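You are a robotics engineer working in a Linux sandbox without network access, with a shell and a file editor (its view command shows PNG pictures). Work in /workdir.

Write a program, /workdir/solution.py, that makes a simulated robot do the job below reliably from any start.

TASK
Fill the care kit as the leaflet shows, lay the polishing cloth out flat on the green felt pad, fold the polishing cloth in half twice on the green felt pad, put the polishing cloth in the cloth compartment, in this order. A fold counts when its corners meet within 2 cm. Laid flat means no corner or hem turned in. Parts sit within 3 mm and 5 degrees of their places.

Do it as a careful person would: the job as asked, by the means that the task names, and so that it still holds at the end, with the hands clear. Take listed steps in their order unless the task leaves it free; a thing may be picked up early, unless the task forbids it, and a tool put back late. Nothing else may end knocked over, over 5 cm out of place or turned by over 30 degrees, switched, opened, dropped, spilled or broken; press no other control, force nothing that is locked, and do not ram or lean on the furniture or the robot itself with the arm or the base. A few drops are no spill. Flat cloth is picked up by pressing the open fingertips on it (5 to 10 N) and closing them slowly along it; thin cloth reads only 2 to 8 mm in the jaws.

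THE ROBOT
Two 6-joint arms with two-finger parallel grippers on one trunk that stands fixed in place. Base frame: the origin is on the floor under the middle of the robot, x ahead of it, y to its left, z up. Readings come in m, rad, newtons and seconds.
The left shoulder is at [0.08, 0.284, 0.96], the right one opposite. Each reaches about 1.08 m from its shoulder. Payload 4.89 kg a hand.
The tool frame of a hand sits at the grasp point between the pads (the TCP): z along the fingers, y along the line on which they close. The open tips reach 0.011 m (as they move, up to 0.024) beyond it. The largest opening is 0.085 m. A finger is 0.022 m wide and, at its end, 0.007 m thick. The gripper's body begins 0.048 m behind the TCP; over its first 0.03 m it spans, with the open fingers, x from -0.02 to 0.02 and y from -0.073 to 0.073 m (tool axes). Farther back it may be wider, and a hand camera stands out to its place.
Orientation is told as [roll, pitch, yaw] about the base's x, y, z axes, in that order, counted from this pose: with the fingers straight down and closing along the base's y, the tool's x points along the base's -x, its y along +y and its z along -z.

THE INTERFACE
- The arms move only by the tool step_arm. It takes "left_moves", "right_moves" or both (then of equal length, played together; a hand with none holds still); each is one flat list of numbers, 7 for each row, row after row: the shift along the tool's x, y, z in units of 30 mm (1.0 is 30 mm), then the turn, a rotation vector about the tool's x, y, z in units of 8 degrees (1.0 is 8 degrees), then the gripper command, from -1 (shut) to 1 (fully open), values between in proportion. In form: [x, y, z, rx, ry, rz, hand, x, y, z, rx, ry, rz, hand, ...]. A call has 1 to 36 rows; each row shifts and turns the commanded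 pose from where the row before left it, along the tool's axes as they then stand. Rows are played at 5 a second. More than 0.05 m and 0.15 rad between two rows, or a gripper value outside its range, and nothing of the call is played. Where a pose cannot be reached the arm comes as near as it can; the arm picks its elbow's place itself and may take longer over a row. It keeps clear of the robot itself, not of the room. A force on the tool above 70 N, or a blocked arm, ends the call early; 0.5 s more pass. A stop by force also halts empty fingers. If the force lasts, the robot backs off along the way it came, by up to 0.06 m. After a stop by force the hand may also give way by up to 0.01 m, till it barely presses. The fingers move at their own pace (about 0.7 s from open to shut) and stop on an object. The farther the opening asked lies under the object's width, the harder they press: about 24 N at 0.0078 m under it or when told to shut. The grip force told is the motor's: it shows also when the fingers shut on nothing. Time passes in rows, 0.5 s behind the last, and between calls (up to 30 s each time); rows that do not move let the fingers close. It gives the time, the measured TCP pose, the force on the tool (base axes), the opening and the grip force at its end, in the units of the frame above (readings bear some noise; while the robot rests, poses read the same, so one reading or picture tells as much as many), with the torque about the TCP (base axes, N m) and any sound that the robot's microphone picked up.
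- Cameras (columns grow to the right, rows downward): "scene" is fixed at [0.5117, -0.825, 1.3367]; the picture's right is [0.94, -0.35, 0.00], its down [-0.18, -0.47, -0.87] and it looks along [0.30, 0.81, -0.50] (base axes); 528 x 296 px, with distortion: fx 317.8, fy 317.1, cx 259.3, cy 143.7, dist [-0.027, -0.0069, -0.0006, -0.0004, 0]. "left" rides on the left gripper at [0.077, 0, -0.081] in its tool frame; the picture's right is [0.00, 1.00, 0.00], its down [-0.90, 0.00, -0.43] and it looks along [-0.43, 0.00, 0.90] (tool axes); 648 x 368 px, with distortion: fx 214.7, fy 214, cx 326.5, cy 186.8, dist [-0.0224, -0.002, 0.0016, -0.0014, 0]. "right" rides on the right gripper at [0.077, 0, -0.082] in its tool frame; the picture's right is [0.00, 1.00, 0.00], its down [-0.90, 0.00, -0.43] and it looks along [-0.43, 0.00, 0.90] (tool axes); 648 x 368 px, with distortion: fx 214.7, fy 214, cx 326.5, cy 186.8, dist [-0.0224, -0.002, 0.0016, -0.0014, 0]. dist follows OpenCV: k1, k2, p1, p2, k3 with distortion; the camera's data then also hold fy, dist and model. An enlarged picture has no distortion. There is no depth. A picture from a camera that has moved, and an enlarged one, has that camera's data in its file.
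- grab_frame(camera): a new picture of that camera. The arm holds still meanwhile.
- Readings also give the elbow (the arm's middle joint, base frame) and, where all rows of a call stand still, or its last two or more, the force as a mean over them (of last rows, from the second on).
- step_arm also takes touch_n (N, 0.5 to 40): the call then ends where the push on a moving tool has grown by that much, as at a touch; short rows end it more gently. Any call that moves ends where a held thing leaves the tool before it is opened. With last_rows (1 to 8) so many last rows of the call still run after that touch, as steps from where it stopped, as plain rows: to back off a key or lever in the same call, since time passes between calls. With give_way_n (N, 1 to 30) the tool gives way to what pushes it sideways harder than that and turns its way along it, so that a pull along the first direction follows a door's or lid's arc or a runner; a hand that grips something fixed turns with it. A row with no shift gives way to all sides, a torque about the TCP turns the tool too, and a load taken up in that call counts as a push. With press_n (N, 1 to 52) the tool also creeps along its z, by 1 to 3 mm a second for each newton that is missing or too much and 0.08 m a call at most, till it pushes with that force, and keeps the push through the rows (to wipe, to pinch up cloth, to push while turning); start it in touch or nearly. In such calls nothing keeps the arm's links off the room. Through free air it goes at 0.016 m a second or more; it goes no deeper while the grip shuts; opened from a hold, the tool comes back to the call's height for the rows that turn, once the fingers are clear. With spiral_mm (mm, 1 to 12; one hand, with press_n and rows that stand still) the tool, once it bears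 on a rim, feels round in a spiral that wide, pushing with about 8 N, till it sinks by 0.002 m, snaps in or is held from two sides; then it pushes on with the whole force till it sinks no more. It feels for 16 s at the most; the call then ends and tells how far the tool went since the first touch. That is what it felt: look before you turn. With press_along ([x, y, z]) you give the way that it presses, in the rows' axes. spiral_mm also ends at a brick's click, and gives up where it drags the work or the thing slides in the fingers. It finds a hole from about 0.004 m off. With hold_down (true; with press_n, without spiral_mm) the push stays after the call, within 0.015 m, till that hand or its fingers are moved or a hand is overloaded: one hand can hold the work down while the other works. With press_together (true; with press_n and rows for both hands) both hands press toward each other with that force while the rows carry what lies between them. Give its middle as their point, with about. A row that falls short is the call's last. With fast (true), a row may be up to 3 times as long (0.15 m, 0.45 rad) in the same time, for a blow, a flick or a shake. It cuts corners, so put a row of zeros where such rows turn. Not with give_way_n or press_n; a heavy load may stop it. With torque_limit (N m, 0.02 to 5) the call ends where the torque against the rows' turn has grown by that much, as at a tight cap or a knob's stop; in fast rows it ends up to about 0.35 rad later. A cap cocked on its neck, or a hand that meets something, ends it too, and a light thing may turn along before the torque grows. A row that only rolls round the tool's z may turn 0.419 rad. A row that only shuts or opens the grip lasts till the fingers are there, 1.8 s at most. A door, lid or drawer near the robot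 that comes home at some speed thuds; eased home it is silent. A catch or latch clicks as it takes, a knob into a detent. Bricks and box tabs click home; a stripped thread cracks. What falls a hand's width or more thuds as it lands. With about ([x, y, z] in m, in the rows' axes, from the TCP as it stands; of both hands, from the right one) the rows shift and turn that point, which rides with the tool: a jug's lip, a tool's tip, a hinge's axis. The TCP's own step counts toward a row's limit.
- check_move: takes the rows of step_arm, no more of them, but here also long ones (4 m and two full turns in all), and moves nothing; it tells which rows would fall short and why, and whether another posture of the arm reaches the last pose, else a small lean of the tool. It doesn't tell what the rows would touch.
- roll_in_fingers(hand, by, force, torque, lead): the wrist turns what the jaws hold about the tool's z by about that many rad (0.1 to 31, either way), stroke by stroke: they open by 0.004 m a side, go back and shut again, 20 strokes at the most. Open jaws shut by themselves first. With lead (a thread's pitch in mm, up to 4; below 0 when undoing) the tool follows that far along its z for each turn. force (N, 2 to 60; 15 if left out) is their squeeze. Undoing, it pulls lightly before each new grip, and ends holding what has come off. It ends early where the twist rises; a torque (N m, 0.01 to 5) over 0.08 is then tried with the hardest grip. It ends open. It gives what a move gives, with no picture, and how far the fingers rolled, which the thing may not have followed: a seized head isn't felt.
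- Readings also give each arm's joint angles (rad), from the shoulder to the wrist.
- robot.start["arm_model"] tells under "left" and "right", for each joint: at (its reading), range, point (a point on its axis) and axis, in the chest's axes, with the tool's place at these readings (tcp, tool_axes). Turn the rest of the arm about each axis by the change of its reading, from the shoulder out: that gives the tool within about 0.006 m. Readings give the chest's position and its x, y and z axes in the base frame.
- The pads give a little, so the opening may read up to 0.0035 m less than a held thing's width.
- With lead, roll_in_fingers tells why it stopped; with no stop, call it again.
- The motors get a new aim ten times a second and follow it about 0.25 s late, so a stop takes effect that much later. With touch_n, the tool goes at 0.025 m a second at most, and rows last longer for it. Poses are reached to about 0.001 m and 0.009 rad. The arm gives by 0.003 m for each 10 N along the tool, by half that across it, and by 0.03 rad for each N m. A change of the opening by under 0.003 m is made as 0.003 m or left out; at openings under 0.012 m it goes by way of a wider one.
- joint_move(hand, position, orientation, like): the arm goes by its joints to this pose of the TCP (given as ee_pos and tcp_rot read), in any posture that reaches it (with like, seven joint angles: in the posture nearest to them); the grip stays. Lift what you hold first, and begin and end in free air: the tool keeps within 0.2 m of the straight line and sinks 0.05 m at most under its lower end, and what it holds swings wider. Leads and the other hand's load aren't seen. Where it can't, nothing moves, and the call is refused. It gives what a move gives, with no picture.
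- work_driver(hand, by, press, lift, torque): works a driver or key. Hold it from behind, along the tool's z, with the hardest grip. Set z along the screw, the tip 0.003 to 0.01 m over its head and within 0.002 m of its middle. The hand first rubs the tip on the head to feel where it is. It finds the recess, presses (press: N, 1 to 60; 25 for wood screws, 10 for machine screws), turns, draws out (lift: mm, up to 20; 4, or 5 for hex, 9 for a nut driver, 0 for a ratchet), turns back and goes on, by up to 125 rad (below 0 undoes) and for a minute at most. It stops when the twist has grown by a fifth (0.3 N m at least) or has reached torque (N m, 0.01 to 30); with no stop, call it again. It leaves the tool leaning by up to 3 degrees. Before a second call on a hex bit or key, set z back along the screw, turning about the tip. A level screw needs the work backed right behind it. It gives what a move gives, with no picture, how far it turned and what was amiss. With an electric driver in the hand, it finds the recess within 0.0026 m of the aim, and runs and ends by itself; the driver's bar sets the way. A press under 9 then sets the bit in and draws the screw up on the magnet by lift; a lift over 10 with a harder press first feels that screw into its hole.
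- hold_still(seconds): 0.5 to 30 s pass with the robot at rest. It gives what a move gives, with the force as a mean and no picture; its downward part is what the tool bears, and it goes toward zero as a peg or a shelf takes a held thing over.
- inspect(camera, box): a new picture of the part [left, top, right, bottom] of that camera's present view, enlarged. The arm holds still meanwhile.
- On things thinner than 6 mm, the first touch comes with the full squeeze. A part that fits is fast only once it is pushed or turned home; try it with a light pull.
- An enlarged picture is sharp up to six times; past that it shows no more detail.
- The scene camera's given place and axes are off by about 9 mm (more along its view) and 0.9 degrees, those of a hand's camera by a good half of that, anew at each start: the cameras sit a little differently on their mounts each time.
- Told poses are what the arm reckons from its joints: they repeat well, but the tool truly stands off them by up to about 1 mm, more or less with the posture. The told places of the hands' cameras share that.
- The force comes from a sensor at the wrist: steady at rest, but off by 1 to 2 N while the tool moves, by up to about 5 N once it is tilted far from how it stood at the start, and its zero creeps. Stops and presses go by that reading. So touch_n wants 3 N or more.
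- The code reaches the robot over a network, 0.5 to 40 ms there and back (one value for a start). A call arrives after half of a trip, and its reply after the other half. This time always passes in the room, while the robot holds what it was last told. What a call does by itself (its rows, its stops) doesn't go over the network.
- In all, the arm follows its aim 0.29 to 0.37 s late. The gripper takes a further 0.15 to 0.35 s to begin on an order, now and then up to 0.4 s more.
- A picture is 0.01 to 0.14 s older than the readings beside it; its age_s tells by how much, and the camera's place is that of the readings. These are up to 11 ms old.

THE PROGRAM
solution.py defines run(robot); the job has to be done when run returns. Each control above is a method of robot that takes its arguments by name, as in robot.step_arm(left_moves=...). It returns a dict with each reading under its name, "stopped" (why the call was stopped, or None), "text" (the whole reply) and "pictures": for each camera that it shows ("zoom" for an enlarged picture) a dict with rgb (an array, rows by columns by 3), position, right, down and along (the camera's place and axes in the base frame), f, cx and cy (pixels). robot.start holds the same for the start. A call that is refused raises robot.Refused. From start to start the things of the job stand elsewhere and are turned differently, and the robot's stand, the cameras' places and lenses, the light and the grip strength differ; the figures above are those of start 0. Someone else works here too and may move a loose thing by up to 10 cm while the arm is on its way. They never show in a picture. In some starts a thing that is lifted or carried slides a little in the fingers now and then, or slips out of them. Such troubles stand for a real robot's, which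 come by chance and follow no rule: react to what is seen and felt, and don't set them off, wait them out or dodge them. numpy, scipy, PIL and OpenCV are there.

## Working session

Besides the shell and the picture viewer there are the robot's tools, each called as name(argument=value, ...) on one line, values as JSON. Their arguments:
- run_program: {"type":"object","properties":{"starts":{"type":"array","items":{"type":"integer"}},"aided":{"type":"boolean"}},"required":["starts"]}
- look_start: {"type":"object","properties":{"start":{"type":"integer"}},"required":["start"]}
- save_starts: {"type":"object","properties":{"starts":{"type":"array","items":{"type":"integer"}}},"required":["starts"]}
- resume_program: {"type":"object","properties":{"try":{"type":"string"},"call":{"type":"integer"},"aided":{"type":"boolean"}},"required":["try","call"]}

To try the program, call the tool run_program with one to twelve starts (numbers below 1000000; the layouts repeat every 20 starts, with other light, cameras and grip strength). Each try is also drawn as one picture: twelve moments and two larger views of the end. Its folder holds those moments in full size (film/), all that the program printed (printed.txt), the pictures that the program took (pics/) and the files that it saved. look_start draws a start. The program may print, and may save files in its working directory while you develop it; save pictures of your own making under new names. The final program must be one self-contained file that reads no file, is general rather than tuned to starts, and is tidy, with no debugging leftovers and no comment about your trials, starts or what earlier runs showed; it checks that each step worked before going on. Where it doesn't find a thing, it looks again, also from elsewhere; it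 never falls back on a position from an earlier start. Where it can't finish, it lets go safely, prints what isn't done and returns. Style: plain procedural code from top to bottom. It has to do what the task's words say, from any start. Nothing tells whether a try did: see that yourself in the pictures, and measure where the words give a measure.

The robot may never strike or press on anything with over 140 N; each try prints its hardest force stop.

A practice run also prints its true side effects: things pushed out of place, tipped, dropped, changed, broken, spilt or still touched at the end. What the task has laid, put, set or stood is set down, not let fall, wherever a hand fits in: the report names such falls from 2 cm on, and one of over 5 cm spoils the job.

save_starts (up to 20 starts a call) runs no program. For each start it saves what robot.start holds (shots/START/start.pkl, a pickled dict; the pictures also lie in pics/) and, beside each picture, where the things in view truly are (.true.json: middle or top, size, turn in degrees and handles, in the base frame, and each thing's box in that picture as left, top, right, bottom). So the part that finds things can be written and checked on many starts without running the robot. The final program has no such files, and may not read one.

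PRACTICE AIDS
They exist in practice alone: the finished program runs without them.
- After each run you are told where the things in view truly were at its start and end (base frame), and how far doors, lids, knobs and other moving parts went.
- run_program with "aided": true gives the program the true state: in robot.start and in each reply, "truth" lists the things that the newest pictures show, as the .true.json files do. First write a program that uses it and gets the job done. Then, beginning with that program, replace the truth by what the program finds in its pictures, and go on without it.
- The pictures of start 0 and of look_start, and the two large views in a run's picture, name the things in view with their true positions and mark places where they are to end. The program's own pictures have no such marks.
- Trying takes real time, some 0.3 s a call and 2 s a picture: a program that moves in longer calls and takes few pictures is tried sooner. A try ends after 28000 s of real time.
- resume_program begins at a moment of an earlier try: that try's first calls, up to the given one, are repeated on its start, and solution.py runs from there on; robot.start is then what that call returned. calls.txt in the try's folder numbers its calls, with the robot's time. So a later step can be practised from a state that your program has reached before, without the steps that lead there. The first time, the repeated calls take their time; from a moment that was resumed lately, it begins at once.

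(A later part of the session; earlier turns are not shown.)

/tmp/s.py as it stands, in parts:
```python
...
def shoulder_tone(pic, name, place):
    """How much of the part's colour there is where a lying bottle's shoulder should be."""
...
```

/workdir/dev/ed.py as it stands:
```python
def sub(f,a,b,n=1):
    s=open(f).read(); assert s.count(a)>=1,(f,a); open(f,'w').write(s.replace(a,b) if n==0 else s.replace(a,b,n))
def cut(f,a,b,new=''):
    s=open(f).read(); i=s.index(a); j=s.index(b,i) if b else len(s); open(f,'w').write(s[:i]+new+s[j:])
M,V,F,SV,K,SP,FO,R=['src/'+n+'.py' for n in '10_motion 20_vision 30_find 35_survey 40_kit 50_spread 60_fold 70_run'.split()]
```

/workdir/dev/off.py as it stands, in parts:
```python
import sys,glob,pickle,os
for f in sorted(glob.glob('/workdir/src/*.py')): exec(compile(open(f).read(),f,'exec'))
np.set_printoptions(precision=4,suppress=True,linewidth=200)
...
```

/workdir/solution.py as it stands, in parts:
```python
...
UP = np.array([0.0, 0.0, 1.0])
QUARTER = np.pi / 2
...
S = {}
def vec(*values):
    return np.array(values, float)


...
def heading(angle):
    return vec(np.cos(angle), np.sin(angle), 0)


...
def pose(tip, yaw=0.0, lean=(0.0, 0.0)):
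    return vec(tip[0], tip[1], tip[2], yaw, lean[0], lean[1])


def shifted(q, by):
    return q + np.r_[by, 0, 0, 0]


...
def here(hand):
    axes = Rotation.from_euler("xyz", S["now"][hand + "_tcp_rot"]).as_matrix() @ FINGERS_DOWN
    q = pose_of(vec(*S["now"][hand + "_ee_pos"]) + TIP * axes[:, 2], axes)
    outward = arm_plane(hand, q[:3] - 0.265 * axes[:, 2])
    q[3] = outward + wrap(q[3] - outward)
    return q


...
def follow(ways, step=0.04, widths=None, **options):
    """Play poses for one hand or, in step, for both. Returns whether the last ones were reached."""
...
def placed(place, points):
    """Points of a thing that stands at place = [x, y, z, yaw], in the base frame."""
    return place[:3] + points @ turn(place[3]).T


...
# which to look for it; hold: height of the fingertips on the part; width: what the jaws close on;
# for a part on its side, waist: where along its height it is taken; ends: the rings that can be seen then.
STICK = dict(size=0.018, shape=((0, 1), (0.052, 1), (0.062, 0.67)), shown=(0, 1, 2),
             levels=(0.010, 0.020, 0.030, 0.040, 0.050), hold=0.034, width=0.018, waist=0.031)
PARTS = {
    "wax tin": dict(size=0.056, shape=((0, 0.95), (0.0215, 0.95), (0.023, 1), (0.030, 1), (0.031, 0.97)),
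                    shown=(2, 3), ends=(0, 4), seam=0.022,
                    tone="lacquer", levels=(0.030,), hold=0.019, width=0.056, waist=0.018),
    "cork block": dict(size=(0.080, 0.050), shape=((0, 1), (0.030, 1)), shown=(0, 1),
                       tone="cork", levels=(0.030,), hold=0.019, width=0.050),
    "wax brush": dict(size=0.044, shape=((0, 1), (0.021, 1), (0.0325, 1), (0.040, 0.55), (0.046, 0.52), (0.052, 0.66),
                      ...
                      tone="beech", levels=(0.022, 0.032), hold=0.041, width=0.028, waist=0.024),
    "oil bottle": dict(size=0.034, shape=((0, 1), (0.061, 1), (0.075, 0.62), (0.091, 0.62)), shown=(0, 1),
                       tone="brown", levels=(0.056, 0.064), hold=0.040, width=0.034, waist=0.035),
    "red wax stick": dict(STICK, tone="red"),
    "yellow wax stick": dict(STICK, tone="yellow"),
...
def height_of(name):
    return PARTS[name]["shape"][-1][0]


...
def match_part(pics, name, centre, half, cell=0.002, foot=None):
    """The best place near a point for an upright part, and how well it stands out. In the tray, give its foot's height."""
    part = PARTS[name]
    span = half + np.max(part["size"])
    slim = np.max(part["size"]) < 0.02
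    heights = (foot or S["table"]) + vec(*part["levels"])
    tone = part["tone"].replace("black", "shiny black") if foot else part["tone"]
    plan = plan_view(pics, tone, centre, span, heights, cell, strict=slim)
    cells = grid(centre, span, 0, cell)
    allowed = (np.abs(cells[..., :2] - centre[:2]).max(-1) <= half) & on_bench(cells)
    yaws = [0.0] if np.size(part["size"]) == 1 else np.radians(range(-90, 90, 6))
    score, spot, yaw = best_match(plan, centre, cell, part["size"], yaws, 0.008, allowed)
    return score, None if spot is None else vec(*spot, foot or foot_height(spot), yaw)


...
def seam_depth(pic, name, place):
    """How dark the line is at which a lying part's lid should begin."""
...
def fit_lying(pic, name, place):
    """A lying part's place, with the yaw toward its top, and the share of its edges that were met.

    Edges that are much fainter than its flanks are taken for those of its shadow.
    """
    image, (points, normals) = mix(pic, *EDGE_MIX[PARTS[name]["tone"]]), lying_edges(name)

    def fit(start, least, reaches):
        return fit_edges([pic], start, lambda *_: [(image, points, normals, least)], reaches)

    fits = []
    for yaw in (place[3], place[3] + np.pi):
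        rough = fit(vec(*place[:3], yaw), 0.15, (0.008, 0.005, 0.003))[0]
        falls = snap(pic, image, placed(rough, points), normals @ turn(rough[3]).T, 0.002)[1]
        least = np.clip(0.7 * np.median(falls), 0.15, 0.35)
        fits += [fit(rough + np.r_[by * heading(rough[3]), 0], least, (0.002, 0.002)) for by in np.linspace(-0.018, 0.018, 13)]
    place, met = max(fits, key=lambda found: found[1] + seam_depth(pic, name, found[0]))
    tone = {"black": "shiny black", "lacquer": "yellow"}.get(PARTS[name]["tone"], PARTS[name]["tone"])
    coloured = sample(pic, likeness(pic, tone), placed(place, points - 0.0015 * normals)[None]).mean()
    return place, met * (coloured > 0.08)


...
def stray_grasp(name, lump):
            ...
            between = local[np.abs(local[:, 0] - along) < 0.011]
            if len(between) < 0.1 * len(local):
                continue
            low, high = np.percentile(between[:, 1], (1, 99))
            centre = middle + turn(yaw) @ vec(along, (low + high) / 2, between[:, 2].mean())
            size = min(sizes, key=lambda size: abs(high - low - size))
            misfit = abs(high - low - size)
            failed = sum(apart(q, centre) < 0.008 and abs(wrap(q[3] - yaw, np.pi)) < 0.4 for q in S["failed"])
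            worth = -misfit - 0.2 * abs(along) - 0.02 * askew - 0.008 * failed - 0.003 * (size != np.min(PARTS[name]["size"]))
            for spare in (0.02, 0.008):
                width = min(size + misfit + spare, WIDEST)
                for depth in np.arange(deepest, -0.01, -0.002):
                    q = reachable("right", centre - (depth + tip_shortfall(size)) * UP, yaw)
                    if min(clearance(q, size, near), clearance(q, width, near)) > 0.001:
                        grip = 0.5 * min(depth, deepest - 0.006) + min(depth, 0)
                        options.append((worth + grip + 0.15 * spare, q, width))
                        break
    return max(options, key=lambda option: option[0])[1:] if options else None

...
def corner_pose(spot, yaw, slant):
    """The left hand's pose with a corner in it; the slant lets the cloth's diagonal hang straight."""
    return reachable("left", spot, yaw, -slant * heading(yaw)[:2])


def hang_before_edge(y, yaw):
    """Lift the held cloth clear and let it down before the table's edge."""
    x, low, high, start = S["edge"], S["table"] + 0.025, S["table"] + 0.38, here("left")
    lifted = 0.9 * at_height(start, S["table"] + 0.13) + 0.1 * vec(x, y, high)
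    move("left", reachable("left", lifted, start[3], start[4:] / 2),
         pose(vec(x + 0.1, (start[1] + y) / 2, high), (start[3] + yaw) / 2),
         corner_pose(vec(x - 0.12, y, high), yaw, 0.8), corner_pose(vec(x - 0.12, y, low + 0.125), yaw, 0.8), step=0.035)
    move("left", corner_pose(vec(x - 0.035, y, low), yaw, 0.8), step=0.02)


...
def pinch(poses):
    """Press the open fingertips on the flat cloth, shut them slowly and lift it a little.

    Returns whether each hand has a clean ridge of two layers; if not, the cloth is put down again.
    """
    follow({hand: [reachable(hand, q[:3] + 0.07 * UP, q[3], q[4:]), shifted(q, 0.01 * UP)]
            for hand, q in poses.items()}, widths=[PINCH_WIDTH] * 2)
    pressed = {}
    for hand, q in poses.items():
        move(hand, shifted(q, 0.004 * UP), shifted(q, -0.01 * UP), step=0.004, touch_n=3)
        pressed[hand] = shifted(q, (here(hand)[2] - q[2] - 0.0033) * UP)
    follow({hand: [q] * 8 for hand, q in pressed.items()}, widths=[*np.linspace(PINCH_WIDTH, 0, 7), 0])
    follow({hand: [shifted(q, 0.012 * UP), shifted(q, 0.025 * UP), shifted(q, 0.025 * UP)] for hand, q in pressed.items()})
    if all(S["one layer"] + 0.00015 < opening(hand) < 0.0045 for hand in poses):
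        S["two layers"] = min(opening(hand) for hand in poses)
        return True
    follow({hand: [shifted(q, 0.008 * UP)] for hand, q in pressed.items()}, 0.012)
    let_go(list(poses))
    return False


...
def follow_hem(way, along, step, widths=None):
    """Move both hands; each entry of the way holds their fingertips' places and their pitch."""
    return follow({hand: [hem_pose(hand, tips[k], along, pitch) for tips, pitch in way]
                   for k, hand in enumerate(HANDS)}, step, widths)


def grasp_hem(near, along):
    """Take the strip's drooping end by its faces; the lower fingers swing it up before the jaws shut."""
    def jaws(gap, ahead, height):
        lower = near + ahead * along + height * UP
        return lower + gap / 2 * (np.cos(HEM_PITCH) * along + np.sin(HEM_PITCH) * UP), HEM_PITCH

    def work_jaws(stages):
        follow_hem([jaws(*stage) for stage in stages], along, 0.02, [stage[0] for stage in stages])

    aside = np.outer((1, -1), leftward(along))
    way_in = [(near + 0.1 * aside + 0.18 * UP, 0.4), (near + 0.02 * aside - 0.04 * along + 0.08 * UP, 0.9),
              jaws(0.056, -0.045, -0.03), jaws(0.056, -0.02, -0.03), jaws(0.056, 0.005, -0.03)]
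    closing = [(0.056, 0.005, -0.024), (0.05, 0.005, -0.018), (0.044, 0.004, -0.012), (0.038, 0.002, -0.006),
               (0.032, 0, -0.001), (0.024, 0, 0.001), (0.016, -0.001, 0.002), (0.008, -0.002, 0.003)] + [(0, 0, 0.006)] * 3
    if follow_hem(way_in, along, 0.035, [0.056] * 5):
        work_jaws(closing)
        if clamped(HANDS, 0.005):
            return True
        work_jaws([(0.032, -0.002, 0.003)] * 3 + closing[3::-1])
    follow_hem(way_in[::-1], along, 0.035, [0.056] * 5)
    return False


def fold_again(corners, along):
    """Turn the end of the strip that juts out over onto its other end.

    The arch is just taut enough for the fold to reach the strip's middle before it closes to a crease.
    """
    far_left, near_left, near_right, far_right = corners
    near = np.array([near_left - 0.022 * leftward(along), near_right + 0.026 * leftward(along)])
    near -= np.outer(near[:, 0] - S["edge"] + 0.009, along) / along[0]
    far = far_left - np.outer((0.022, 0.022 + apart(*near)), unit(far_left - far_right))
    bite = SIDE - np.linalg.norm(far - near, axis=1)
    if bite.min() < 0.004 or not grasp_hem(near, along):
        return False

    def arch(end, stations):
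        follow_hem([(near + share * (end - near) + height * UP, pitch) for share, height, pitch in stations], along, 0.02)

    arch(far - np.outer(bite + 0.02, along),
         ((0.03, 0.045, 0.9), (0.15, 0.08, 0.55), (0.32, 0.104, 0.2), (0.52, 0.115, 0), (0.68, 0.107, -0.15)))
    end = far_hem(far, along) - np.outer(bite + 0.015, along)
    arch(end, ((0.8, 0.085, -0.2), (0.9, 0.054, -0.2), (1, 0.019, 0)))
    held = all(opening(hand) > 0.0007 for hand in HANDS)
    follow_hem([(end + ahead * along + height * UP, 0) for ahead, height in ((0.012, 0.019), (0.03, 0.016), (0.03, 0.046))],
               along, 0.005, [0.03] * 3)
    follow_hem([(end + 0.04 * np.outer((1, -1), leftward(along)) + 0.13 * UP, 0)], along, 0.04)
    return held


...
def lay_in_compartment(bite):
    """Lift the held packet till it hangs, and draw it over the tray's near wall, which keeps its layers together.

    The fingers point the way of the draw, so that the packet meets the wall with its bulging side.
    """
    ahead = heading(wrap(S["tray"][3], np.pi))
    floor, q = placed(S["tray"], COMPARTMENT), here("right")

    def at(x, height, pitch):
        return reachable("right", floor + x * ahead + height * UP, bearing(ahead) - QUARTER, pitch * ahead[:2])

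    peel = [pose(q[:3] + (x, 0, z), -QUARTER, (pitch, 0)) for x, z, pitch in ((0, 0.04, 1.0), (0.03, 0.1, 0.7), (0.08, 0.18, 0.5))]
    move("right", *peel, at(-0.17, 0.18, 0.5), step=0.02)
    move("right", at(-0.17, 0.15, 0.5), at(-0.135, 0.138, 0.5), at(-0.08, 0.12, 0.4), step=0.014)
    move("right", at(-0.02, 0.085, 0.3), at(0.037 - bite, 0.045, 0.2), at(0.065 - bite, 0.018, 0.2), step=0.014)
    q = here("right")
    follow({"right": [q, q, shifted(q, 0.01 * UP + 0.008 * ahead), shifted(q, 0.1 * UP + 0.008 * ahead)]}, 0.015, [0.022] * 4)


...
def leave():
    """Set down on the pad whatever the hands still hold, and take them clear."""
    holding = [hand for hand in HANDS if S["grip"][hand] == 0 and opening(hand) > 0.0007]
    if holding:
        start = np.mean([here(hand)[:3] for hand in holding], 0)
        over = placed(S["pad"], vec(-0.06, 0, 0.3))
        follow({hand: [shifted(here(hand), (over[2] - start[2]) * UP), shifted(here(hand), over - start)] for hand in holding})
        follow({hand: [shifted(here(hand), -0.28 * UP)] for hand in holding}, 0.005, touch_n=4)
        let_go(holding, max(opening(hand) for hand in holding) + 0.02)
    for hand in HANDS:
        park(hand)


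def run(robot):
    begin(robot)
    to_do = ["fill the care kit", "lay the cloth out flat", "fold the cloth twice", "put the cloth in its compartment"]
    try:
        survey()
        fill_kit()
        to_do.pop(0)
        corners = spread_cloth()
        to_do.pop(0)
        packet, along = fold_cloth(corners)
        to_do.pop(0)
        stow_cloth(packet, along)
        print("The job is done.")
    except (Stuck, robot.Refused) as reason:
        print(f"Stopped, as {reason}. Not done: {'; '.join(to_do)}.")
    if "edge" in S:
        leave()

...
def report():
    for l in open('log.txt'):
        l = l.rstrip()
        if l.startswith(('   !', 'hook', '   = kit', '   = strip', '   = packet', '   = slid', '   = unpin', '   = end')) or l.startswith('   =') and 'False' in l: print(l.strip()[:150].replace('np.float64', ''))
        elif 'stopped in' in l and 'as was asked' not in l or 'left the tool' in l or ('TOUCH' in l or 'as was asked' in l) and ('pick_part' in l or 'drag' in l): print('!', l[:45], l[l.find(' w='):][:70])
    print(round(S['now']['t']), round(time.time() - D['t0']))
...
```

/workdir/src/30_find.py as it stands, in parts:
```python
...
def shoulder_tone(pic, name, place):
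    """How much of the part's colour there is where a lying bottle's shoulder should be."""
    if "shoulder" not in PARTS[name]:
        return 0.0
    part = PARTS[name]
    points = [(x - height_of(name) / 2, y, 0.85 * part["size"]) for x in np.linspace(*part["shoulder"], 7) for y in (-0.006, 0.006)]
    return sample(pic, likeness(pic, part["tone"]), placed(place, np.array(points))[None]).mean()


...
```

```bash
cd /workdir && cp -r src dev/src_135pre && python3 - <<'EOF'
exec(open('dev/ed.py').read())
sub(F, '''# for a part on its side, waist: where along its height it is taken; ends: the rings that can be seen then.
''', '''# for a part on its side, waist: where along its height it is taken; ends: the rings that can be seen then;
# seam and shoulder: heights of the marks that tell its top from its foot.
''')
sub(F, '''shown=(0, 1),
                       tone="brown", levels=(0.056, 0.064), hold=0.040, width=0.034, waist=0.035, shoulder=(0.063, 0.072)),''',
'''shown=(0, 1), shoulder=(0.063, 0.072),
                       tone="brown", levels=(0.056, 0.064), hold=0.040, width=0.034, waist=0.035),''')
sub(F, '''(0.091, 0.62)), shown=(0, 1), shoulder=(0.063, 0.072),
''', '''(0.091, 0.62)),
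                       shown=(0, 1), shoulder=(0.063, 0.072),
''')
sub(F, '''"""The best place near a point for an upright part, and how well it stands out. In the tray, give its foot's height."""''',
'''"""The best place near a point for an upright part, and how well it stands out. foot: its height in the tray."""''')
sub(F, '''    points = [(x - height_of(name) / 2, y, 0.85 * part["size"]) for x in np.linspace(*part["shoulder"], 7) for y in (-0.006, 0.006)]
''', '''    points = [(x - height_of(name) / 2, y, 0.85 * part["size"])
              for x in np.linspace(*part["shoulder"], 7) for y in (-0.006, 0.006)]
''')
sub(F, '''        fits += [fit(rough + np.r_[by * heading(rough[3]), 0], least, (0.002, 0.002)) for by in np.linspace(-0.018, 0.018, 13)]
    place, met = max(fits, key=lambda found: found[1] + seam_depth(pic, name, found[0]) + 0.4 * shoulder_tone(pic, name, found[0]))
''', '''        fits += [fit(rough + np.r_[by * heading(rough[3]), 0], least, (0.002, 0.002))
                 for by in np.linspace(-0.018, 0.018, 13)]
    worths = [met + seam_depth(pic, name, place) + 0.4 * shoulder_tone(pic, name, place) for place, met in fits]
    place, met = fits[np.argmax(worths)]
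''')
sub(K, '''            worth = -misfit - 0.2 * abs(along) - 0.02 * askew - 0.008 * failed - 0.003 * (size != np.min(PARTS[name]["size"]))
''', '''            worth = -misfit - 0.2 * abs(along) - 0.02 * askew - 0.008 * failed
            worth -= 0.003 * (size != np.min(PARTS[name]["size"]))
''')
sub(SP, '''         corner_pose(vec(x - 0.12, y, high), yaw, 0.8), corner_pose(vec(x - 0.12, y, low + 0.125), yaw, 0.8), step=0.035)
''', '''         *(corner_pose(vec(x - 0.12, y, z), yaw, 0.8) for z in (high, low + 0.125)), step=0.035)
''')
sub(FO, '''    follow({hand: [shifted(q, 0.012 * UP), shifted(q, 0.025 * UP), shifted(q, 0.025 * UP)] for hand, q in pressed.items()})
''', '''    follow({hand: [shifted(q, z * UP) for z in (0.012, 0.025, 0.025)] for hand, q in pressed.items()})
''')
sub(FO, '''               (0.032, 0, -0.001), (0.024, 0, 0.001), (0.016, -0.001, 0.002), (0.008, -0.002, 0.003)] + [(0, 0, 0.006)] * 3
''', '''               (0.032, 0, -0.001), (0.024, 0, 0.001), (0.016, -0.001, 0.002), (0.008, -0.002, 0.003)]
    closing += [(0, 0, 0.006)] * 3
''')
sub(FO, '''        follow_hem([(near + share * (end - near) + height * UP, pitch) for share, height, pitch in stations], along, 0.02)
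''', '''        way = [(near + share * (end - near) + height * UP, pitch) for share, height, pitch in stations]
        follow_hem(way, along, 0.02)
''')
sub(FO, '''    follow_hem([(end + ahead * along + height * UP, 0) for ahead, height in ((0.012, 0.019), (0.03, 0.016), (0.03, 0.046))],
               along, 0.005, [0.03] * 3)
''', '''    letting_go = ((0.012, 0.019), (0.03, 0.016), (0.03, 0.046))
    follow_hem([(end + ahead * along + height * UP, 0) for ahead, height in letting_go], along, 0.005, [0.03] * 3)
''')
sub(FO, '''    peel = [pose(q[:3] + (x, 0, z), -QUARTER, (pitch, 0)) for x, z, pitch in ((0, 0.04, 1.0), (0.03, 0.1, 0.7), (0.08, 0.18, 0.5))]
''', '''    peel = [pose(q[:3] + (x, 0, z), -QUARTER, (pitch, 0))
            for x, z, pitch in ((0, 0.04, 1.0), (0.03, 0.1, 0.7), (0.08, 0.18, 0.5))]
''')
sub(FO, '''    follow({"right": [q, q, shifted(q, 0.01 * UP + 0.008 * ahead), shifted(q, 0.1 * UP + 0.008 * ahead)]}, 0.015, [0.022] * 4)
''', '''    follow({"right": [q, q] + [shifted(q, z * UP + 0.008 * ahead) for z in (0.01, 0.1)]}, 0.015, [0.022] * 4)
''')
sub(R, '''        over = placed(S["pad"], vec(-0.06, 0, 0.3))
        follow({hand: [shifted(here(hand), (over[2] - start[2]) * UP), shifted(here(hand), over - start)] for hand in holding})
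''', '''        way = placed(S["pad"], vec(-0.06, 0, 0.3)) - start
        follow({hand: [shifted(here(hand), way[2] * UP), shifted(here(hand), way)] for hand in holding})
''')
sub(R, '''    except (Stuck, robot.Refused) as reason:
        print(f"Stopped, as {reason}. Not done: {'; '.join(to_do)}.")''', '''    except Exception as reason:
        print(f"Stopped: {reason}. Not done: {'; '.join(to_do)}.")''')
import glob
fs = sorted(glob.glob('src/*.py'))
for f in fs:
    t = open(f).read().strip('\n') + '\n'
    if f != fs[-1]:
        t += '\n\n'
    open(f, 'w').write(t)
EOF
cat src/*.py > solution.py; python3 -m py_compile solution.py; awk 'length>120' solution.py; grep -n -B3 -A2 '^# ------' solution.py | head -80
python3 - <<'EOF'
import ast,re
src=open('/workdir/solution.py').read()
t=ast.parse(src)
names=[n.name for n in t.body if isinstance(n,(ast.FunctionDef,ast.ClassDef))]
for n in t.body:
    if isinstance(n,ast.Assign):
        for tg in n.targets:
            if isinstance(tg,ast.Name): names.append(tg.id)
uses={}
for n in ast.walk(t):
    if isinstance(n,ast.Name) and isinstance(n.ctx,ast.Load): uses[n.id]=uses.get(n.id,0)+1
print('unused',[n for n in names if n not in uses])
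import collections
print('dups',[k for k,v in collections.Counter(names).items() if v>1])
import builtins
for fn in [n for n in t.body if isinstance(n,ast.FunctionDef)]:
    st={x.id for x in ast.walk(fn) if isinstance(x,ast.Name) and isinstance(x.ctx,ast.Store)}
    ar={a.arg for x in ast.walk(fn) if isinstance(x,ast.arguments) for a in x.args+x.kwonlyargs+([x.vararg] if x.vararg else [])+([x.kwarg] if x.kwarg else [])}
    inner={x.name for x in ast.walk(fn) if isinstance(x,ast.FunctionDef)}|{x.name for x in ast.walk(fn) if isinstance(x,ast.ExceptHandler)}
    ld={x.id for x in ast.walk(fn) if isinstance(x,ast.Name) and isinstance(x.ctx,ast.Load)}
    un=(st|ar)-ld-{'_'}
    if un: print(fn.name,'unused locals',un)
    und=ld-st-ar-inner-set(names)-set(dir(builtins))-{'np','cv2','ndimage','ConvexHull','Rotation'}
    if und: print(fn.name,'undefined',und)
for k in re.findall(r'^    "([a-z ]+)": \(\(',src,re.M):
    if src.count('"%s"'%k)<2: print('tone unused',k)
EOF
```

```text
45-    return float(np.hypot(a[0] - b[0], a[1] - b[1]))
46-
47-
48:# ---------------------------------------------------------------- moving the arms
49-#
50-# A pose is [x, y, z, yaw, lean x, lean y]: the place of the shut fingertips, the turn of the hand
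--
205-        S["camera"][hand] = (tool_axes(q).T @ (pic["position"] - q[:3]), tool_axes(q).T @ view, lens, pic["rgb"].shape)
206-
207-
208:# ---------------------------------------------------------------- pictures and geometry
209-
210-# How far a hand camera may sit off its told place (m) and axes (rad).
--
498-    return place, met
499-
500-
501:# ---------------------------------------------------------------- the pad, the tray and the parts
502-
503-PAD_SIZE = (0.346, 0.346, 0.003)
--
882-    return cells[close & (sizes > 0.15 * sizes.max())[labels]]
883-
884-
885:# ---------------------------------------------------------------- getting to know the bench
886-
887-TOUCH_GAP = 0.0016
--
1040-    park("left")
1041-
1042-
1043:# ---------------------------------------------------------------- filling the kit
1044-
1045-CAMERA_BOX = ((0.02, 0.0, -0.14), (0.10, 0.035, -0.09))
--
1471-    raise Stuck(f"the {missing[0]} does not stay in its pocket")
1472-
1473-
1474:# ---------------------------------------------------------------- laying the cloth out
1475-
1476-SIDE = 0.294
--
1700-    return corners
1701-
1702-
1703:# ---------------------------------------------------------------- folding the cloth and putting it away
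1704-
1705-PINCH_WIDTH = 0.041
--
2054-        raise Stuck("the cloth does not lie within its compartment")
2055-
2056-
2057:# ---------------------------------------------------------------- the job
2058-
2059-def leave():
unused ['run']
dups []
```

run_program(starts=[455,456,457,458,459,460,461,462,463,464,465,466])

```text
start 455: the program ran to its end; ended at 390 s after 203 calls; force stops 0; side effects: none; picture: runs/135_start455/film.png
truly, at the start (base frame, m): cork block middle [0.685, -0.12, 0.755], turned -87.0 degrees; wax tin middle [0.633, -0.262, 0.756], turned -30.0 degrees; wax brush middle [0.681, -0.558, 0.77], turned 113.0 degrees; oil bottle middle [0.696, -0.446, 0.786], turned 168.0 degrees; yellow wax stick middle [0.628, -0.41, 0.771], turned -110.0 degrees; red wax stick middle [0.714, -0.305, 0.771], turned 64.0 degrees; black wax stick middle [0.717, -0.364, 0.771], turned -68.0 degrees; polishing cloth middle [0.865, 0.424, 0.757], its own corners [[0.784, 0.492, 0.742], [0.759, 0.416, 0.75], [0.956, 0.38, 0.741], [0.958, 0.495, 0.741]], 29% lying open; green felt pad top [0.795, 0.115, 0.743], turned -90.0 degrees; cloth compartment top [0.862, -0.2, 0.746], turned -90.0 degrees; care kit tray middle [0.862, -0.27, 0.757], turned -90.0 degrees
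truly, at the end (base frame, m): cork block middle [0.832, -0.337, 0.761], turned -90.0 degrees; wax tin middle [0.92, -0.338, 0.762], turned -31.0 degrees; wax brush middle [0.921, -0.402, 0.776], turned 113.0 degrees; oil bottle middle [0.865, -0.403, 0.792], turned 168.0 degrees; yellow wax stick middle [0.784, -0.38, 0.777], turned -111.0 degrees; red wax stick middle [0.786, -0.418, 0.777], turned 63.0 degrees; black wax stick middle [0.818, -0.4, 0.777], turned -86.0 degrees; polishing cloth middle [0.864, -0.196, 0.749], its own corners [[0.79, -0.125, 0.748], [0.791, -0.13, 0.752], [0.802, -0.123, 0.747], [0.795, -0.126, 0.747]], 26% lying open; green felt pad top [0.795, 0.115, 0.743], turned -90.0 degrees; cloth compartment top [0.862, -0.198, 0.746], turned -90.0 degrees; care kit tray middle [0.862, -0.268, 0.757], turned -90.0 degrees
The job is done.

start 456: the program ran to its end; ended at 401 s after 208 calls; force stops 0; side effects: none; picture: runs/135_start456/film.png
truly, at the start (base frame, m): cork block middle [0.695, -0.23, 0.755], turned -97.0 degrees; wax tin middle [0.709, -0.096, 0.756], turned -87.0 degrees; wax brush middle [0.7, -0.333, 0.77], turned 81.0 degrees; oil bottle middle [0.651, -0.428, 0.786], turned 133.0 degrees; yellow wax stick middle [0.61, -0.147, 0.771], turned -110.0 degrees; red wax stick middle [0.636, -0.313, 0.771], turned 164.0 degrees; black wax stick middle [0.688, -0.171, 0.771], turned 1.0 degrees; polishing cloth middle [0.785, 0.488, 0.756], its own corners [[0.712, 0.532, 0.748], [0.69, 0.456, 0.749], [0.881, 0.455, 0.741], [0.826, 0.576, 0.744]], 31% lying open; green felt pad top [0.795, 0.115, 0.743], turned -90.0 degrees; cloth compartment top [0.862, -0.2, 0.746], turned -90.0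 degrees
truly, at the end (base frame, m): cork block middle [0.832, -0.337, 0.761], turned -91.0 degrees; wax tin middle [0.921, -0.339, 0.762], turned -87.0 degrees; wax brush middle [0.921, -0.403, 0.776], turned 80.0 degrees; oil bottle middle [0.866, -0.404, 0.792], turned 132.0 degrees; yellow wax stick middle [0.786, -0.381, 0.777], turned -111.0 degrees; red wax stick middle [0.786, -0.42, 0.777], turned 164.0 degrees; black wax stick middle [0.818, -0.401, 0.777], turned 1.0 degrees; polishing cloth middle [0.868, -0.199, 0.749], its own corners [[0.794, -0.128, 0.748], [0.796, -0.131, 0.753], [0.808, -0.125, 0.747], [0.799, -0.132, 0.747]], 26% lying open; green felt pad top [0.795, 0.115, 0.743], turned -90.0 degrees; cloth compartment top [0.862, -0.199, 0.746], turned -90.0 degrees; care kit tray middle [0.862, -0.269, 0.757], turned -90.0 degrees
The job is done.

start 457: the program ran to its end; ended at 410 s after 210 calls; force stops 0; side effects: none; picture: runs/135_start457/film.png
truly, at the start (base frame, m): cork block middle [0.655, -0.197, 0.755], turned -14.0 degrees; wax tin middle [0.714, -0.103, 0.756], turned -92.0 degrees; wax brush middle [0.707, -0.319, 0.77], turned -62.0 degrees; oil bottle middle [0.804, -0.503, 0.786], turned -67.0 degrees; yellow wax stick middle [0.721, -0.475, 0.771], turned 27.0 degrees; red wax stick middle [0.723, -0.231, 0.771], turned 25.0 degrees; black wax stick middle [0.733, -0.437, 0.771], turned 5.0 degrees; polishing cloth middle [0.811, 0.411, 0.756], its own corners [[0.724, 0.419, 0.741], [0.728, 0.344, 0.75], [0.901, 0.428, 0.741], [0.826, 0.523, 0.741]], 31% lying open; green felt pad top [0.795, 0.115, 0.743], turned -90.0 degrees; cloth compartment top [0.862, -0.2, 0.746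], turned -90.0 degrees; care kit tray middle [0.862, -0.27, 0.757], turned -90.0 degrees
truly, at the end (base frame, m): cork block middle [0.831, -0.337, 0.761], turned -90.0 degrees; wax tin middle [0.92, -0.338, 0.762], turned -94.0 degrees; wax brush middle [0.921, -0.404, 0.776], turned -62.0 degrees; oil bottle middle [0.865, -0.403, 0.792], turned -68.0 degrees; yellow wax stick middle [0.785, -0.381, 0.777], turned 1.0 degrees; red wax stick middle [0.785, -0.419, 0.777], turned 24.0 degrees; black wax stick middle [0.818, -0.401, 0.777], turned 4.0 degrees; polishing cloth middle [0.865, -0.199, 0.749], its own corners [[0.789, -0.13, 0.749], [0.793, -0.133, 0.751], [0.802, -0.127, 0.747], [0.793, -0.132, 0.747]], 25% lying open; green felt pad top [0.795, 0.115, 0.743], turned -90.0 degrees; cloth compartment top [0.862, -0.198, 0.746], turned -90.0 degrees; care kit tray middle [0.862, -0.268, 0.757], turned -90.0 degrees
The job is done.

start 458: the program ran to its end; ended at 434 s after 223 calls; force stops 0; side effects: none; picture: runs/135_start458/film.png
truly, at the start (base frame, m): cork block middle [0.702, -0.263, 0.755], turned -163.0 degrees; wax tin middle [0.687, -0.129, 0.756], turned 29.0 degrees; wax brush middle [0.638, -0.415, 0.77], turned -61.0 degrees; oil bottle middle [0.71, -0.354, 0.786], turned -90.0 degrees; yellow wax stick middle [0.76, -0.484, 0.771], turned -54.0 degrees; red wax stick middle [0.637, -0.269, 0.771], turned 52.0 degrees; black wax stick middle [0.757, -0.537, 0.771], turned 143.0 degrees; polishing cloth middle [0.854, 0.445, 0.755], its own corners [[0.746, 0.434, 0.741], [0.779, 0.367, 0.75], [0.933, 0.49, 0.741], [0.857, 0.543, 0.741]], 28% lying open; green felt pad top [0.795, 0.115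, 0.743], turned -90.0 degrees; cloth compartment top [0.862, -0.2, 0.746], turned -90.0 degrees; care kit tray middle [0.862, -0.27, 0.757], turned -90.0 degrees
truly, at the end (base frame, m): cork block middle [0.831, -0.338, 0.761], turned -90.0 degrees; wax tin middle [0.919, -0.339, 0.762], turned 31.0 degrees; wax brush middle [0.922, -0.405, 0.776], turned -61.0 degrees; oil bottle middle [0.865, -0.405, 0.792], turned -91.0 degrees; yellow wax stick middle [0.787, -0.382, 0.777], turned -78.0 degrees; red wax stick middle [0.786, -0.42, 0.777], turned 52.0 degrees; black wax stick middle [0.819, -0.401, 0.777], turned 143.0 degrees; polishing cloth middle [0.867, -0.199, 0.749], its own corners [[0.79, -0.134, 0.748], [0.794, -0.136, 0.75], [0.804, -0.126, 0.747], [0.795, -0.132, 0.747]], 27% lying open; green felt pad top [0.795, 0.115, 0.743], turned -90.0 degrees; cloth compartment top [0.862, -0.199, 0.746], turned -90.0 degrees; care kit tray middle [0.862, -0.269, 0.757], turned -90.0 degrees
The job is done.

start 459: the program ran to its end; ended at 409 s after 209 calls; force stops 0; side effects: none; picture: runs/135_start459/film.png
truly, at the start (base frame, m): cork block middle [0.748, -0.152, 0.755], turned -114.0 degrees; wax tin middle [0.676, -0.061, 0.756], turned -94.0 degrees; wax brush middle [0.672, -0.253, 0.77], turned 28.0 degrees; oil bottle middle [0.756, -0.29, 0.786], turned 53.0 degrees; yellow wax stick middle [0.815, -0.483, 0.771], turned 130.0 degrees; red wax stick middle [0.735, -0.043, 0.771], turned 24.0 degrees; black wax stick middle [0.812, -0.435, 0.771], turned -11.0 degrees; polishing cloth middle [0.931, 0.451, 0.757], its own corners [[0.825, 0.445, 0.742], [0.858, 0.377, 0.748], [1.022, 0.483,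 0.741], [0.915, 0.554, 0.741]], 28% lying open; green felt pad top [0.845, 0.165, 0.743], turned -90.0 degrees; cloth compartment top [0.912, -0.15, 0.746], turned -90.0 degrees
truly, at the end (base frame, m): cork block middle [0.883, -0.287, 0.761], turned -90.0 degrees; wax tin middle [0.971, -0.288, 0.762], turned -94.0 degrees; wax brush middle [0.971, -0.353, 0.776], turned 28.0 degrees; oil bottle middle [0.915, -0.353, 0.792], turned 53.0 degrees; yellow wax stick middle [0.836, -0.331, 0.777], turned 130.0 degrees; red wax stick middle [0.835, -0.368, 0.777], turned 23.0 degrees; black wax stick middle [0.868, -0.35, 0.777], turned -11.0 degrees; polishing cloth middle [0.914, -0.146, 0.749], its own corners [[0.838, -0.078, 0.749], [0.841, -0.08, 0.753], [0.849, -0.078, 0.747], [0.841, -0.079, 0.747]], 26% lying open; green felt pad top [0.845, 0.165, 0.743], turned -90.0 degrees; cloth compartment top [0.913, -0.148, 0.746], turned -90.0 degrees; care kit tray middle [0.912, -0.218, 0.757], turned -90.0 degrees
The job is done.

start 460: the program ran to its end; ended at 391 s after 204 calls; force stops 0; side effects: none; picture: runs/135_start460/film.png
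truly, at the start (base frame, m): cork block middle [0.742, -0.123, 0.755], turned 178.0 degrees; wax tin middle [0.687, -0.008, 0.756], turned -85.0 degrees; wax brush middle [0.757, -0.22, 0.77], turned -63.0 degrees; oil bottle middle [0.757, -0.307, 0.786], turned -105.0 degrees; yellow wax stick middle [0.7, -0.277, 0.771], turned -88.0 degrees; red wax stick middle [0.686, -0.15, 0.771], turned 168.0 degrees; black wax stick middle [0.776, -0.425, 0.771], turned 149.0 degrees; polishing cloth middle [0.948, 0.533, 0.757], its own corners [[0.846, 0.575, 0.741], [0.845, 0.498, 0.75], [1.034, 0.529, 0.741], [0.968, 0.628, 0.742]], 30% lying open; green felt pad top [0.845, 0.215, 0.743], turned -90.0 degrees; cloth compartment top [0.912, -0.1, 0.746], turned -90.0 degrees; care kit tray middle [0.912, -0.17, 0.757], turned -90.0 degrees
truly, at the end (base frame, m): cork block middle [0.882, -0.237, 0.761], turned 90.0 degrees; wax tin middle [0.971, -0.239, 0.762], turned -84.0 degrees; wax brush middle [0.971, -0.304, 0.776], turned -62.0 degrees; oil bottle middle [0.916, -0.304, 0.792], turned -104.0 degrees; yellow wax stick middle [0.836, -0.281, 0.777], turned -88.0 degrees; red wax stick middle [0.835, -0.319, 0.777], turned 168.0 degrees; black wax stick middle [0.869, -0.299, 0.777], turned 149.0 degrees; polishing cloth middle [0.916, -0.096, 0.749], its own corners [[0.843, -0.024, 0.748], [0.844, -0.029, 0.752], [0.854, -0.026, 0.747], [0.846, -0.027, 0.747]], 26% lying open; green felt pad top [0.845, 0.215, 0.743], turned -90.0 degrees; cloth compartment top [0.912, -0.099, 0.746], turned -90.0 degrees; care kit tray middle [0.912, -0.169, 0.757], turned -90.0 degrees
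The job is done.

start 461: the program ran to its end; ended at 494 s after 266 calls; force stops 0; side effects: none; picture: runs/135_start461/film.png
truly, at the start (base frame, m): cork block middle [0.743, -0.076, 0.755], turned -88.0 degrees; wax tin middle [0.747, -0.001, 0.756], turned 93.0 degrees; wax brush middle [0.668, -0.162, 0.77], turned -174.0 degrees; oil bottle middle [0.734, -0.317, 0.786], turned 154.0 degrees; yellow wax stick middle [0.839, -0.391, 0.771], turned 150.0 degrees; red wax stick middle [0.675, -0.275, 0.771], turned -86.0 degrees; black wax stick middle [0.673, -0.094, 0.771], turned -63.0 degrees; polishing cloth middle [0.89, 0.503, 0.758], its own corners [[0.814, 0.563, 0.756], [0.79, 0.495, 0.749], [0.984, 0.458, 0.741], [0.955, 0.592, 0.741]], 27% lying open; green felt pad top [0.845, 0.215, 0.743], turned -90.0 degrees; cloth compartment top [0.912, -0.1, 0.746], turned -90.0 degrees
truly, at the end (base frame, m): cork block middle [0.882, -0.238, 0.761], turned -90.0 degrees; wax tin middle [0.969, -0.241, 0.762], turned 85.0 degrees; wax brush middle [0.971, -0.305, 0.776], turned 176.0 degrees; oil bottle middle [0.916, -0.305, 0.792], turned 153.0 degrees; yellow wax stick middle [0.836, -0.282, 0.777], turned 150.0 degrees; red wax stick middle [0.835, -0.321, 0.777], turned -86.0 degrees; black wax stick middle [0.869, -0.302, 0.777], turned -63.0 degrees; polishing cloth middle [0.92, -0.1, 0.749], its own corners [[0.844, -0.031, 0.747], [0.847, -0.036, 0.749], [0.859, -0.024, 0.747], [0.85, -0.031, 0.747]], 26% lying open; green felt pad top [0.845, 0.215, 0.743], turned -90.0 degrees; cloth compartment top [0.912, -0.099, 0.746], turned -90.0 degrees; care kit tray middle [0.912, -0.169, 0.757], turned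 -90.0 degrees
The job is done.

start 462: the program ran to its end; ended at 399 s after 205 calls; force stops 0; side effects: none; picture: runs/135_start462/film.png
truly, at the start (base frame, m): cork block middle [0.752, -0.131, 0.755], turned -90.0 degrees; wax tin middle [0.757, -0.05, 0.756], turned -58.0 degrees; wax brush middle [0.75, -0.31, 0.77], turned 153.0 degrees; oil bottle middle [0.671, -0.068, 0.786], turned -131.0 degrees; yellow wax stick middle [0.691, -0.425, 0.771], turned 44.0 degrees; red wax stick middle [0.731, -0.386, 0.771], turned -48.0 degrees; black wax stick middle [0.677, -0.156, 0.771], turned 173.0 degrees; polishing cloth middle [0.911, 0.526, 0.759], its own corners [[0.82, 0.546, 0.746], [0.835, 0.468, 0.756], [0.999, 0.542, 0.741], [0.944, 0.636, 0.741]], 26% lying open; green felt pad top [0.845, 0.165, 0.743], turned -90.0 degrees; cloth compartment top [0.912, -0.15, 0.746], turned -90.0 degrees; care kit tray middle [0.912, -0.22, 0.757], turned -90.0 degrees
truly, at the end (base frame, m): cork block middle [0.882, -0.288, 0.761], turned -90.0 degrees; wax tin middle [0.97, -0.289, 0.762], turned -78.0 degrees; wax brush middle [0.971, -0.354, 0.776], turned 153.0 degrees; oil bottle middle [0.915, -0.354, 0.792], turned -126.0 degrees; yellow wax stick middle [0.837, -0.331, 0.777], turned 45.0 degrees; red wax stick middle [0.834, -0.369, 0.777], turned -48.0 degrees; black wax stick middle [0.869, -0.351, 0.777], turned 173.0 degrees; polishing cloth middle [0.919, -0.148, 0.749], its own corners [[0.844, -0.079, 0.748], [0.845, -0.083, 0.753], [0.857, -0.075, 0.747], [0.848, -0.081, 0.747]], 27% lying open; green felt pad top [0.845, 0.165, 0.743], turned -90.0 degrees; cloth compartment top [0.912, -0.149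, 0.746], turned -90.0 degrees; care kit tray middle [0.912, -0.219, 0.757], turned -90.0 degrees
The job is done.

start 463: the program ran to its end; ended at 436 s after 232 calls; force stops 0; side effects: none; picture: runs/135_start463/film.png
truly, at the start (base frame, m): cork block middle [0.653, -0.134, 0.755], turned -90.0 degrees; wax tin middle [0.653, -0.056, 0.756], turned 169.0 degrees; wax brush middle [0.694, -0.377, 0.77], turned 8.0 degrees; oil bottle middle [0.668, -0.221, 0.786], turned -110.0 degrees; yellow wax stick middle [0.636, -0.363, 0.771], turned -131.0 degrees; red wax stick middle [0.735, -0.537, 0.771], turned -172.0 degrees; black wax stick middle [0.673, -0.459, 0.771], turned -133.0 degrees; polishing cloth middle [0.787, 0.511, 0.757], its own corners [[0.694, 0.546, 0.741], [0.695, 0.467, 0.749], [0.872, 0.515, 0.741], [0.86, 0.607, 0.743]], 28% lying open; green felt pad top [0.795, 0.165, 0.743], turned -90.0 degrees; cloth compartment top [0.862, -0.15, 0.746], turned -90.0 degrees; care kit tray middle [0.862, -0.22, 0.757], turned -90.0 degrees
truly, at the end (base frame, m): cork block middle [0.832, -0.289, 0.761], turned -91.0 degrees; wax tin middle [0.92, -0.29, 0.762], turned 168.0 degrees; wax brush middle [0.922, -0.356, 0.776], turned 13.0 degrees; oil bottle middle [0.866, -0.356, 0.792], turned -111.0 degrees; yellow wax stick middle [0.786, -0.334, 0.777], turned -131.0 degrees; red wax stick middle [0.785, -0.371, 0.777], turned -172.0 degrees; black wax stick middle [0.819, -0.353, 0.777], turned -133.0 degrees; polishing cloth middle [0.867, -0.146, 0.749], its own corners [[0.793, -0.075, 0.747], [0.796, -0.08, 0.75], [0.806, -0.072, 0.747], [0.798, -0.077, 0.747]], 27% lying open; green felt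 pad top [0.795, 0.165, 0.743], turned -90.0 degrees; cloth compartment top [0.862, -0.15, 0.746], turned -90.0 degrees; care kit tray middle [0.862, -0.22, 0.757], turned -90.0 degrees
The job is done.

start 464: the program ran to its end; ended at 408 s after 214 calls; force stops 0; side effects: none; picture: runs/135_start464/film.png
truly, at the start (base frame, m): cork block middle [0.689, -0.104, 0.755], turned -93.0 degrees; wax tin middle [0.712, -0.344, 0.756], turned 77.0 degrees; wax brush middle [0.627, -0.329, 0.77], turned -93.0 degrees; oil bottle middle [0.614, -0.265, 0.786], turned -2.0 degrees; yellow wax stick middle [0.714, -0.506, 0.771], turned -4.0 degrees; red wax stick middle [0.717, -0.262, 0.771], turned 30.0 degrees; black wax stick middle [0.898, -0.501, 0.771], turned -16.0 degrees; polishing cloth middle [0.872, 0.437, 0.757], its own corners [[0.802, 0.449, 0.741], [0.786, 0.382, 0.749], [0.955, 0.456, 0.741], [0.882, 0.538, 0.741]], 25% lying open; green felt pad top [0.795, 0.115, 0.743], turned -90.0 degrees; cloth compartment top [0.862, -0.2, 0.746], turned -90.0 degrees; care kit tray middle [0.862, -0.27, 0.757], turned -90.0 degrees
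truly, at the end (base frame, m): cork block middle [0.831, -0.338, 0.761], turned -90.0 degrees; wax tin middle [0.92, -0.34, 0.762], turned 76.0 degrees; wax brush middle [0.921, -0.405, 0.776], turned -83.0 degrees; oil bottle middle [0.866, -0.404, 0.792], turned -2.0 degrees; yellow wax stick middle [0.786, -0.382, 0.777], turned -5.0 degrees; red wax stick middle [0.784, -0.42, 0.777], turned 30.0 degrees; black wax stick middle [0.818, -0.401, 0.777], turned -16.0 degrees; polishing cloth middle [0.865, -0.197, 0.749], its own corners [[0.788, -0.131, 0.748], [0.791, -0.134, 0.751], [0.798, -0.127, 0.747], [0.793, -0.131, 0.747]], 26% lying open; green felt pad top [0.795, 0.115, 0.743], turned -90.0 degrees; cloth compartment top [0.862, -0.199, 0.746], turned -90.0 degrees; care kit tray middle [0.862, -0.269, 0.757], turned -90.0 degrees
The job is done.

start 465: the program ran to its end; ended at 407 s after 215 calls; force stops 0; side effects: none; picture: runs/135_start465/film.png
truly, at the start (base frame, m): cork block middle [0.66, -0.166, 0.755], turned 94.0 degrees; wax tin middle [0.7, -0.092, 0.756], turned -87.0 degrees; wax brush middle [0.716, -0.259, 0.77], turned -115.0 degrees; oil bottle middle [0.668, -0.332, 0.786], turned 10.0 degrees; yellow wax stick middle [0.65, -0.481, 0.771], turned 3.0 degrees; red wax stick middle [0.663, -0.244, 0.771], turned 84.0 degrees; black wax stick middle [0.647, -0.393, 0.771], turned 97.0 degrees; polishing cloth middle [0.795, 0.476, 0.756], its own corners [[0.686, 0.485, 0.741], [0.709, 0.412, 0.75], [0.871, 0.496, 0.741], [0.841, 0.581, 0.741]], 29% lying open; green felt pad top [0.795, 0.115, 0.743], turned -90.0 degrees; cloth compartment top [0.862, -0.2, 0.746], turned -90.0 degrees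; care kit tray middle [0.862, -0.27, 0.757], turned -90.0 degrees
truly, at the end (base frame, m): cork block middle [0.831, -0.337, 0.761], turned 89.0 degrees; wax tin middle [0.92, -0.338, 0.762], turned -87.0 degrees; wax brush middle [0.921, -0.403, 0.776], turned -116.0 degrees; oil bottle middle [0.866, -0.402, 0.792], turned 10.0 degrees; yellow wax stick middle [0.786, -0.38, 0.777], turned 3.0 degrees; red wax stick middle [0.785, -0.417, 0.777], turned 80.0 degrees; black wax stick middle [0.818, -0.4, 0.777], turned 97.0 degrees; polishing cloth middle [0.866, -0.192, 0.749], its own corners [[0.794, -0.119, 0.748], [0.797, -0.124, 0.752], [0.806, -0.115, 0.747], [0.798, -0.123, 0.747]], 26% lying open; green felt pad top [0.795, 0.115, 0.743], turned -90.0 degrees; cloth compartment top [0.862, -0.198, 0.746], turned -90.0 degrees; care kit tray middle [0.862, -0.268, 0.757], turned -90.0 degrees
The job is done.

start 466: the program ran to its end; ended at 390 s after 203 calls; force stops 0; side effects: none; picture: runs/135_start466/film.png
truly, at the start (base frame, m): cork block middle [0.671, -0.163, 0.755], turned -71.0 degrees; wax tin middle [0.676, -0.055, 0.756], turned -82.0 degrees; wax brush middle [0.715, -0.524, 0.77], turned -51.0 degrees; oil bottle middle [0.717, -0.283, 0.786], turned 118.0 degrees; yellow wax stick middle [0.636, -0.459, 0.771], turned 116.0 degrees; red wax stick middle [0.653, -0.281, 0.771], turned -88.0 degrees; black wax stick middle [0.652, -0.358, 0.771], turned -99.0 degrees; polishing cloth middle [0.813, 0.548, 0.755], its own corners [[0.731, 0.549, 0.741], [0.729, 0.48, 0.75], [0.919, 0.574, 0.741], [0.802, 0.639, 0.741]], 29% lying open; green felt pad top [0.795, 0.165, 0.743], turned -90.0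 degrees; cloth compartment top [0.862, -0.15, 0.746], turned -90.0 degrees; care kit tray middle [0.862, -0.22, 0.757], turned -90.0 degrees
truly, at the end (base frame, m): cork block middle [0.833, -0.288, 0.761], turned -90.0 degrees; wax tin middle [0.92, -0.29, 0.762], turned -82.0 degrees; wax brush middle [0.921, -0.354, 0.776], turned -51.0 degrees; oil bottle middle [0.865, -0.354, 0.792], turned 118.0 degrees; yellow wax stick middle [0.785, -0.331, 0.777], turned 115.0 degrees; red wax stick middle [0.785, -0.37, 0.777], turned -88.0 degrees; black wax stick middle [0.817, -0.351, 0.777], turned -100.0 degrees; polishing cloth middle [0.867, -0.15, 0.749], its own corners [[0.795, -0.078, 0.747], [0.797, -0.083, 0.751], [0.806, -0.077, 0.747], [0.797, -0.082, 0.747]], 26% lying open; green felt pad top [0.795, 0.165, 0.743], turned -90.0 degrees; cloth compartment top [0.862, -0.149, 0.746], turned -90.0 degrees; care kit tray middle [0.862, -0.219, 0.757], turned -90.0 degrees
The job is done.
```

```bash
cd /workdir && cp solution.py dev/solution_135.py && cp -r src dev/src_135 && ls runs/135_start455 runs/135_start455/film && for s in 461 463 458; do echo == $s; cat runs/135_start$s/printed.txt; done
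```

```text
runs/135_start455:
calls.txt
film
film.png
pics
printed.txt
solution.py

runs/135_start455/film:
00_0s.png
01_20s.png
02_44s.png
03_64s.png
04_86s.png
05_112s.png
06_137s.png
07_179s.png
08_221s.png
09_262s.png
10_332s.png
11_390s.png
== 461
The job is done.
== 463
The job is done.
== 458
The job is done.
```

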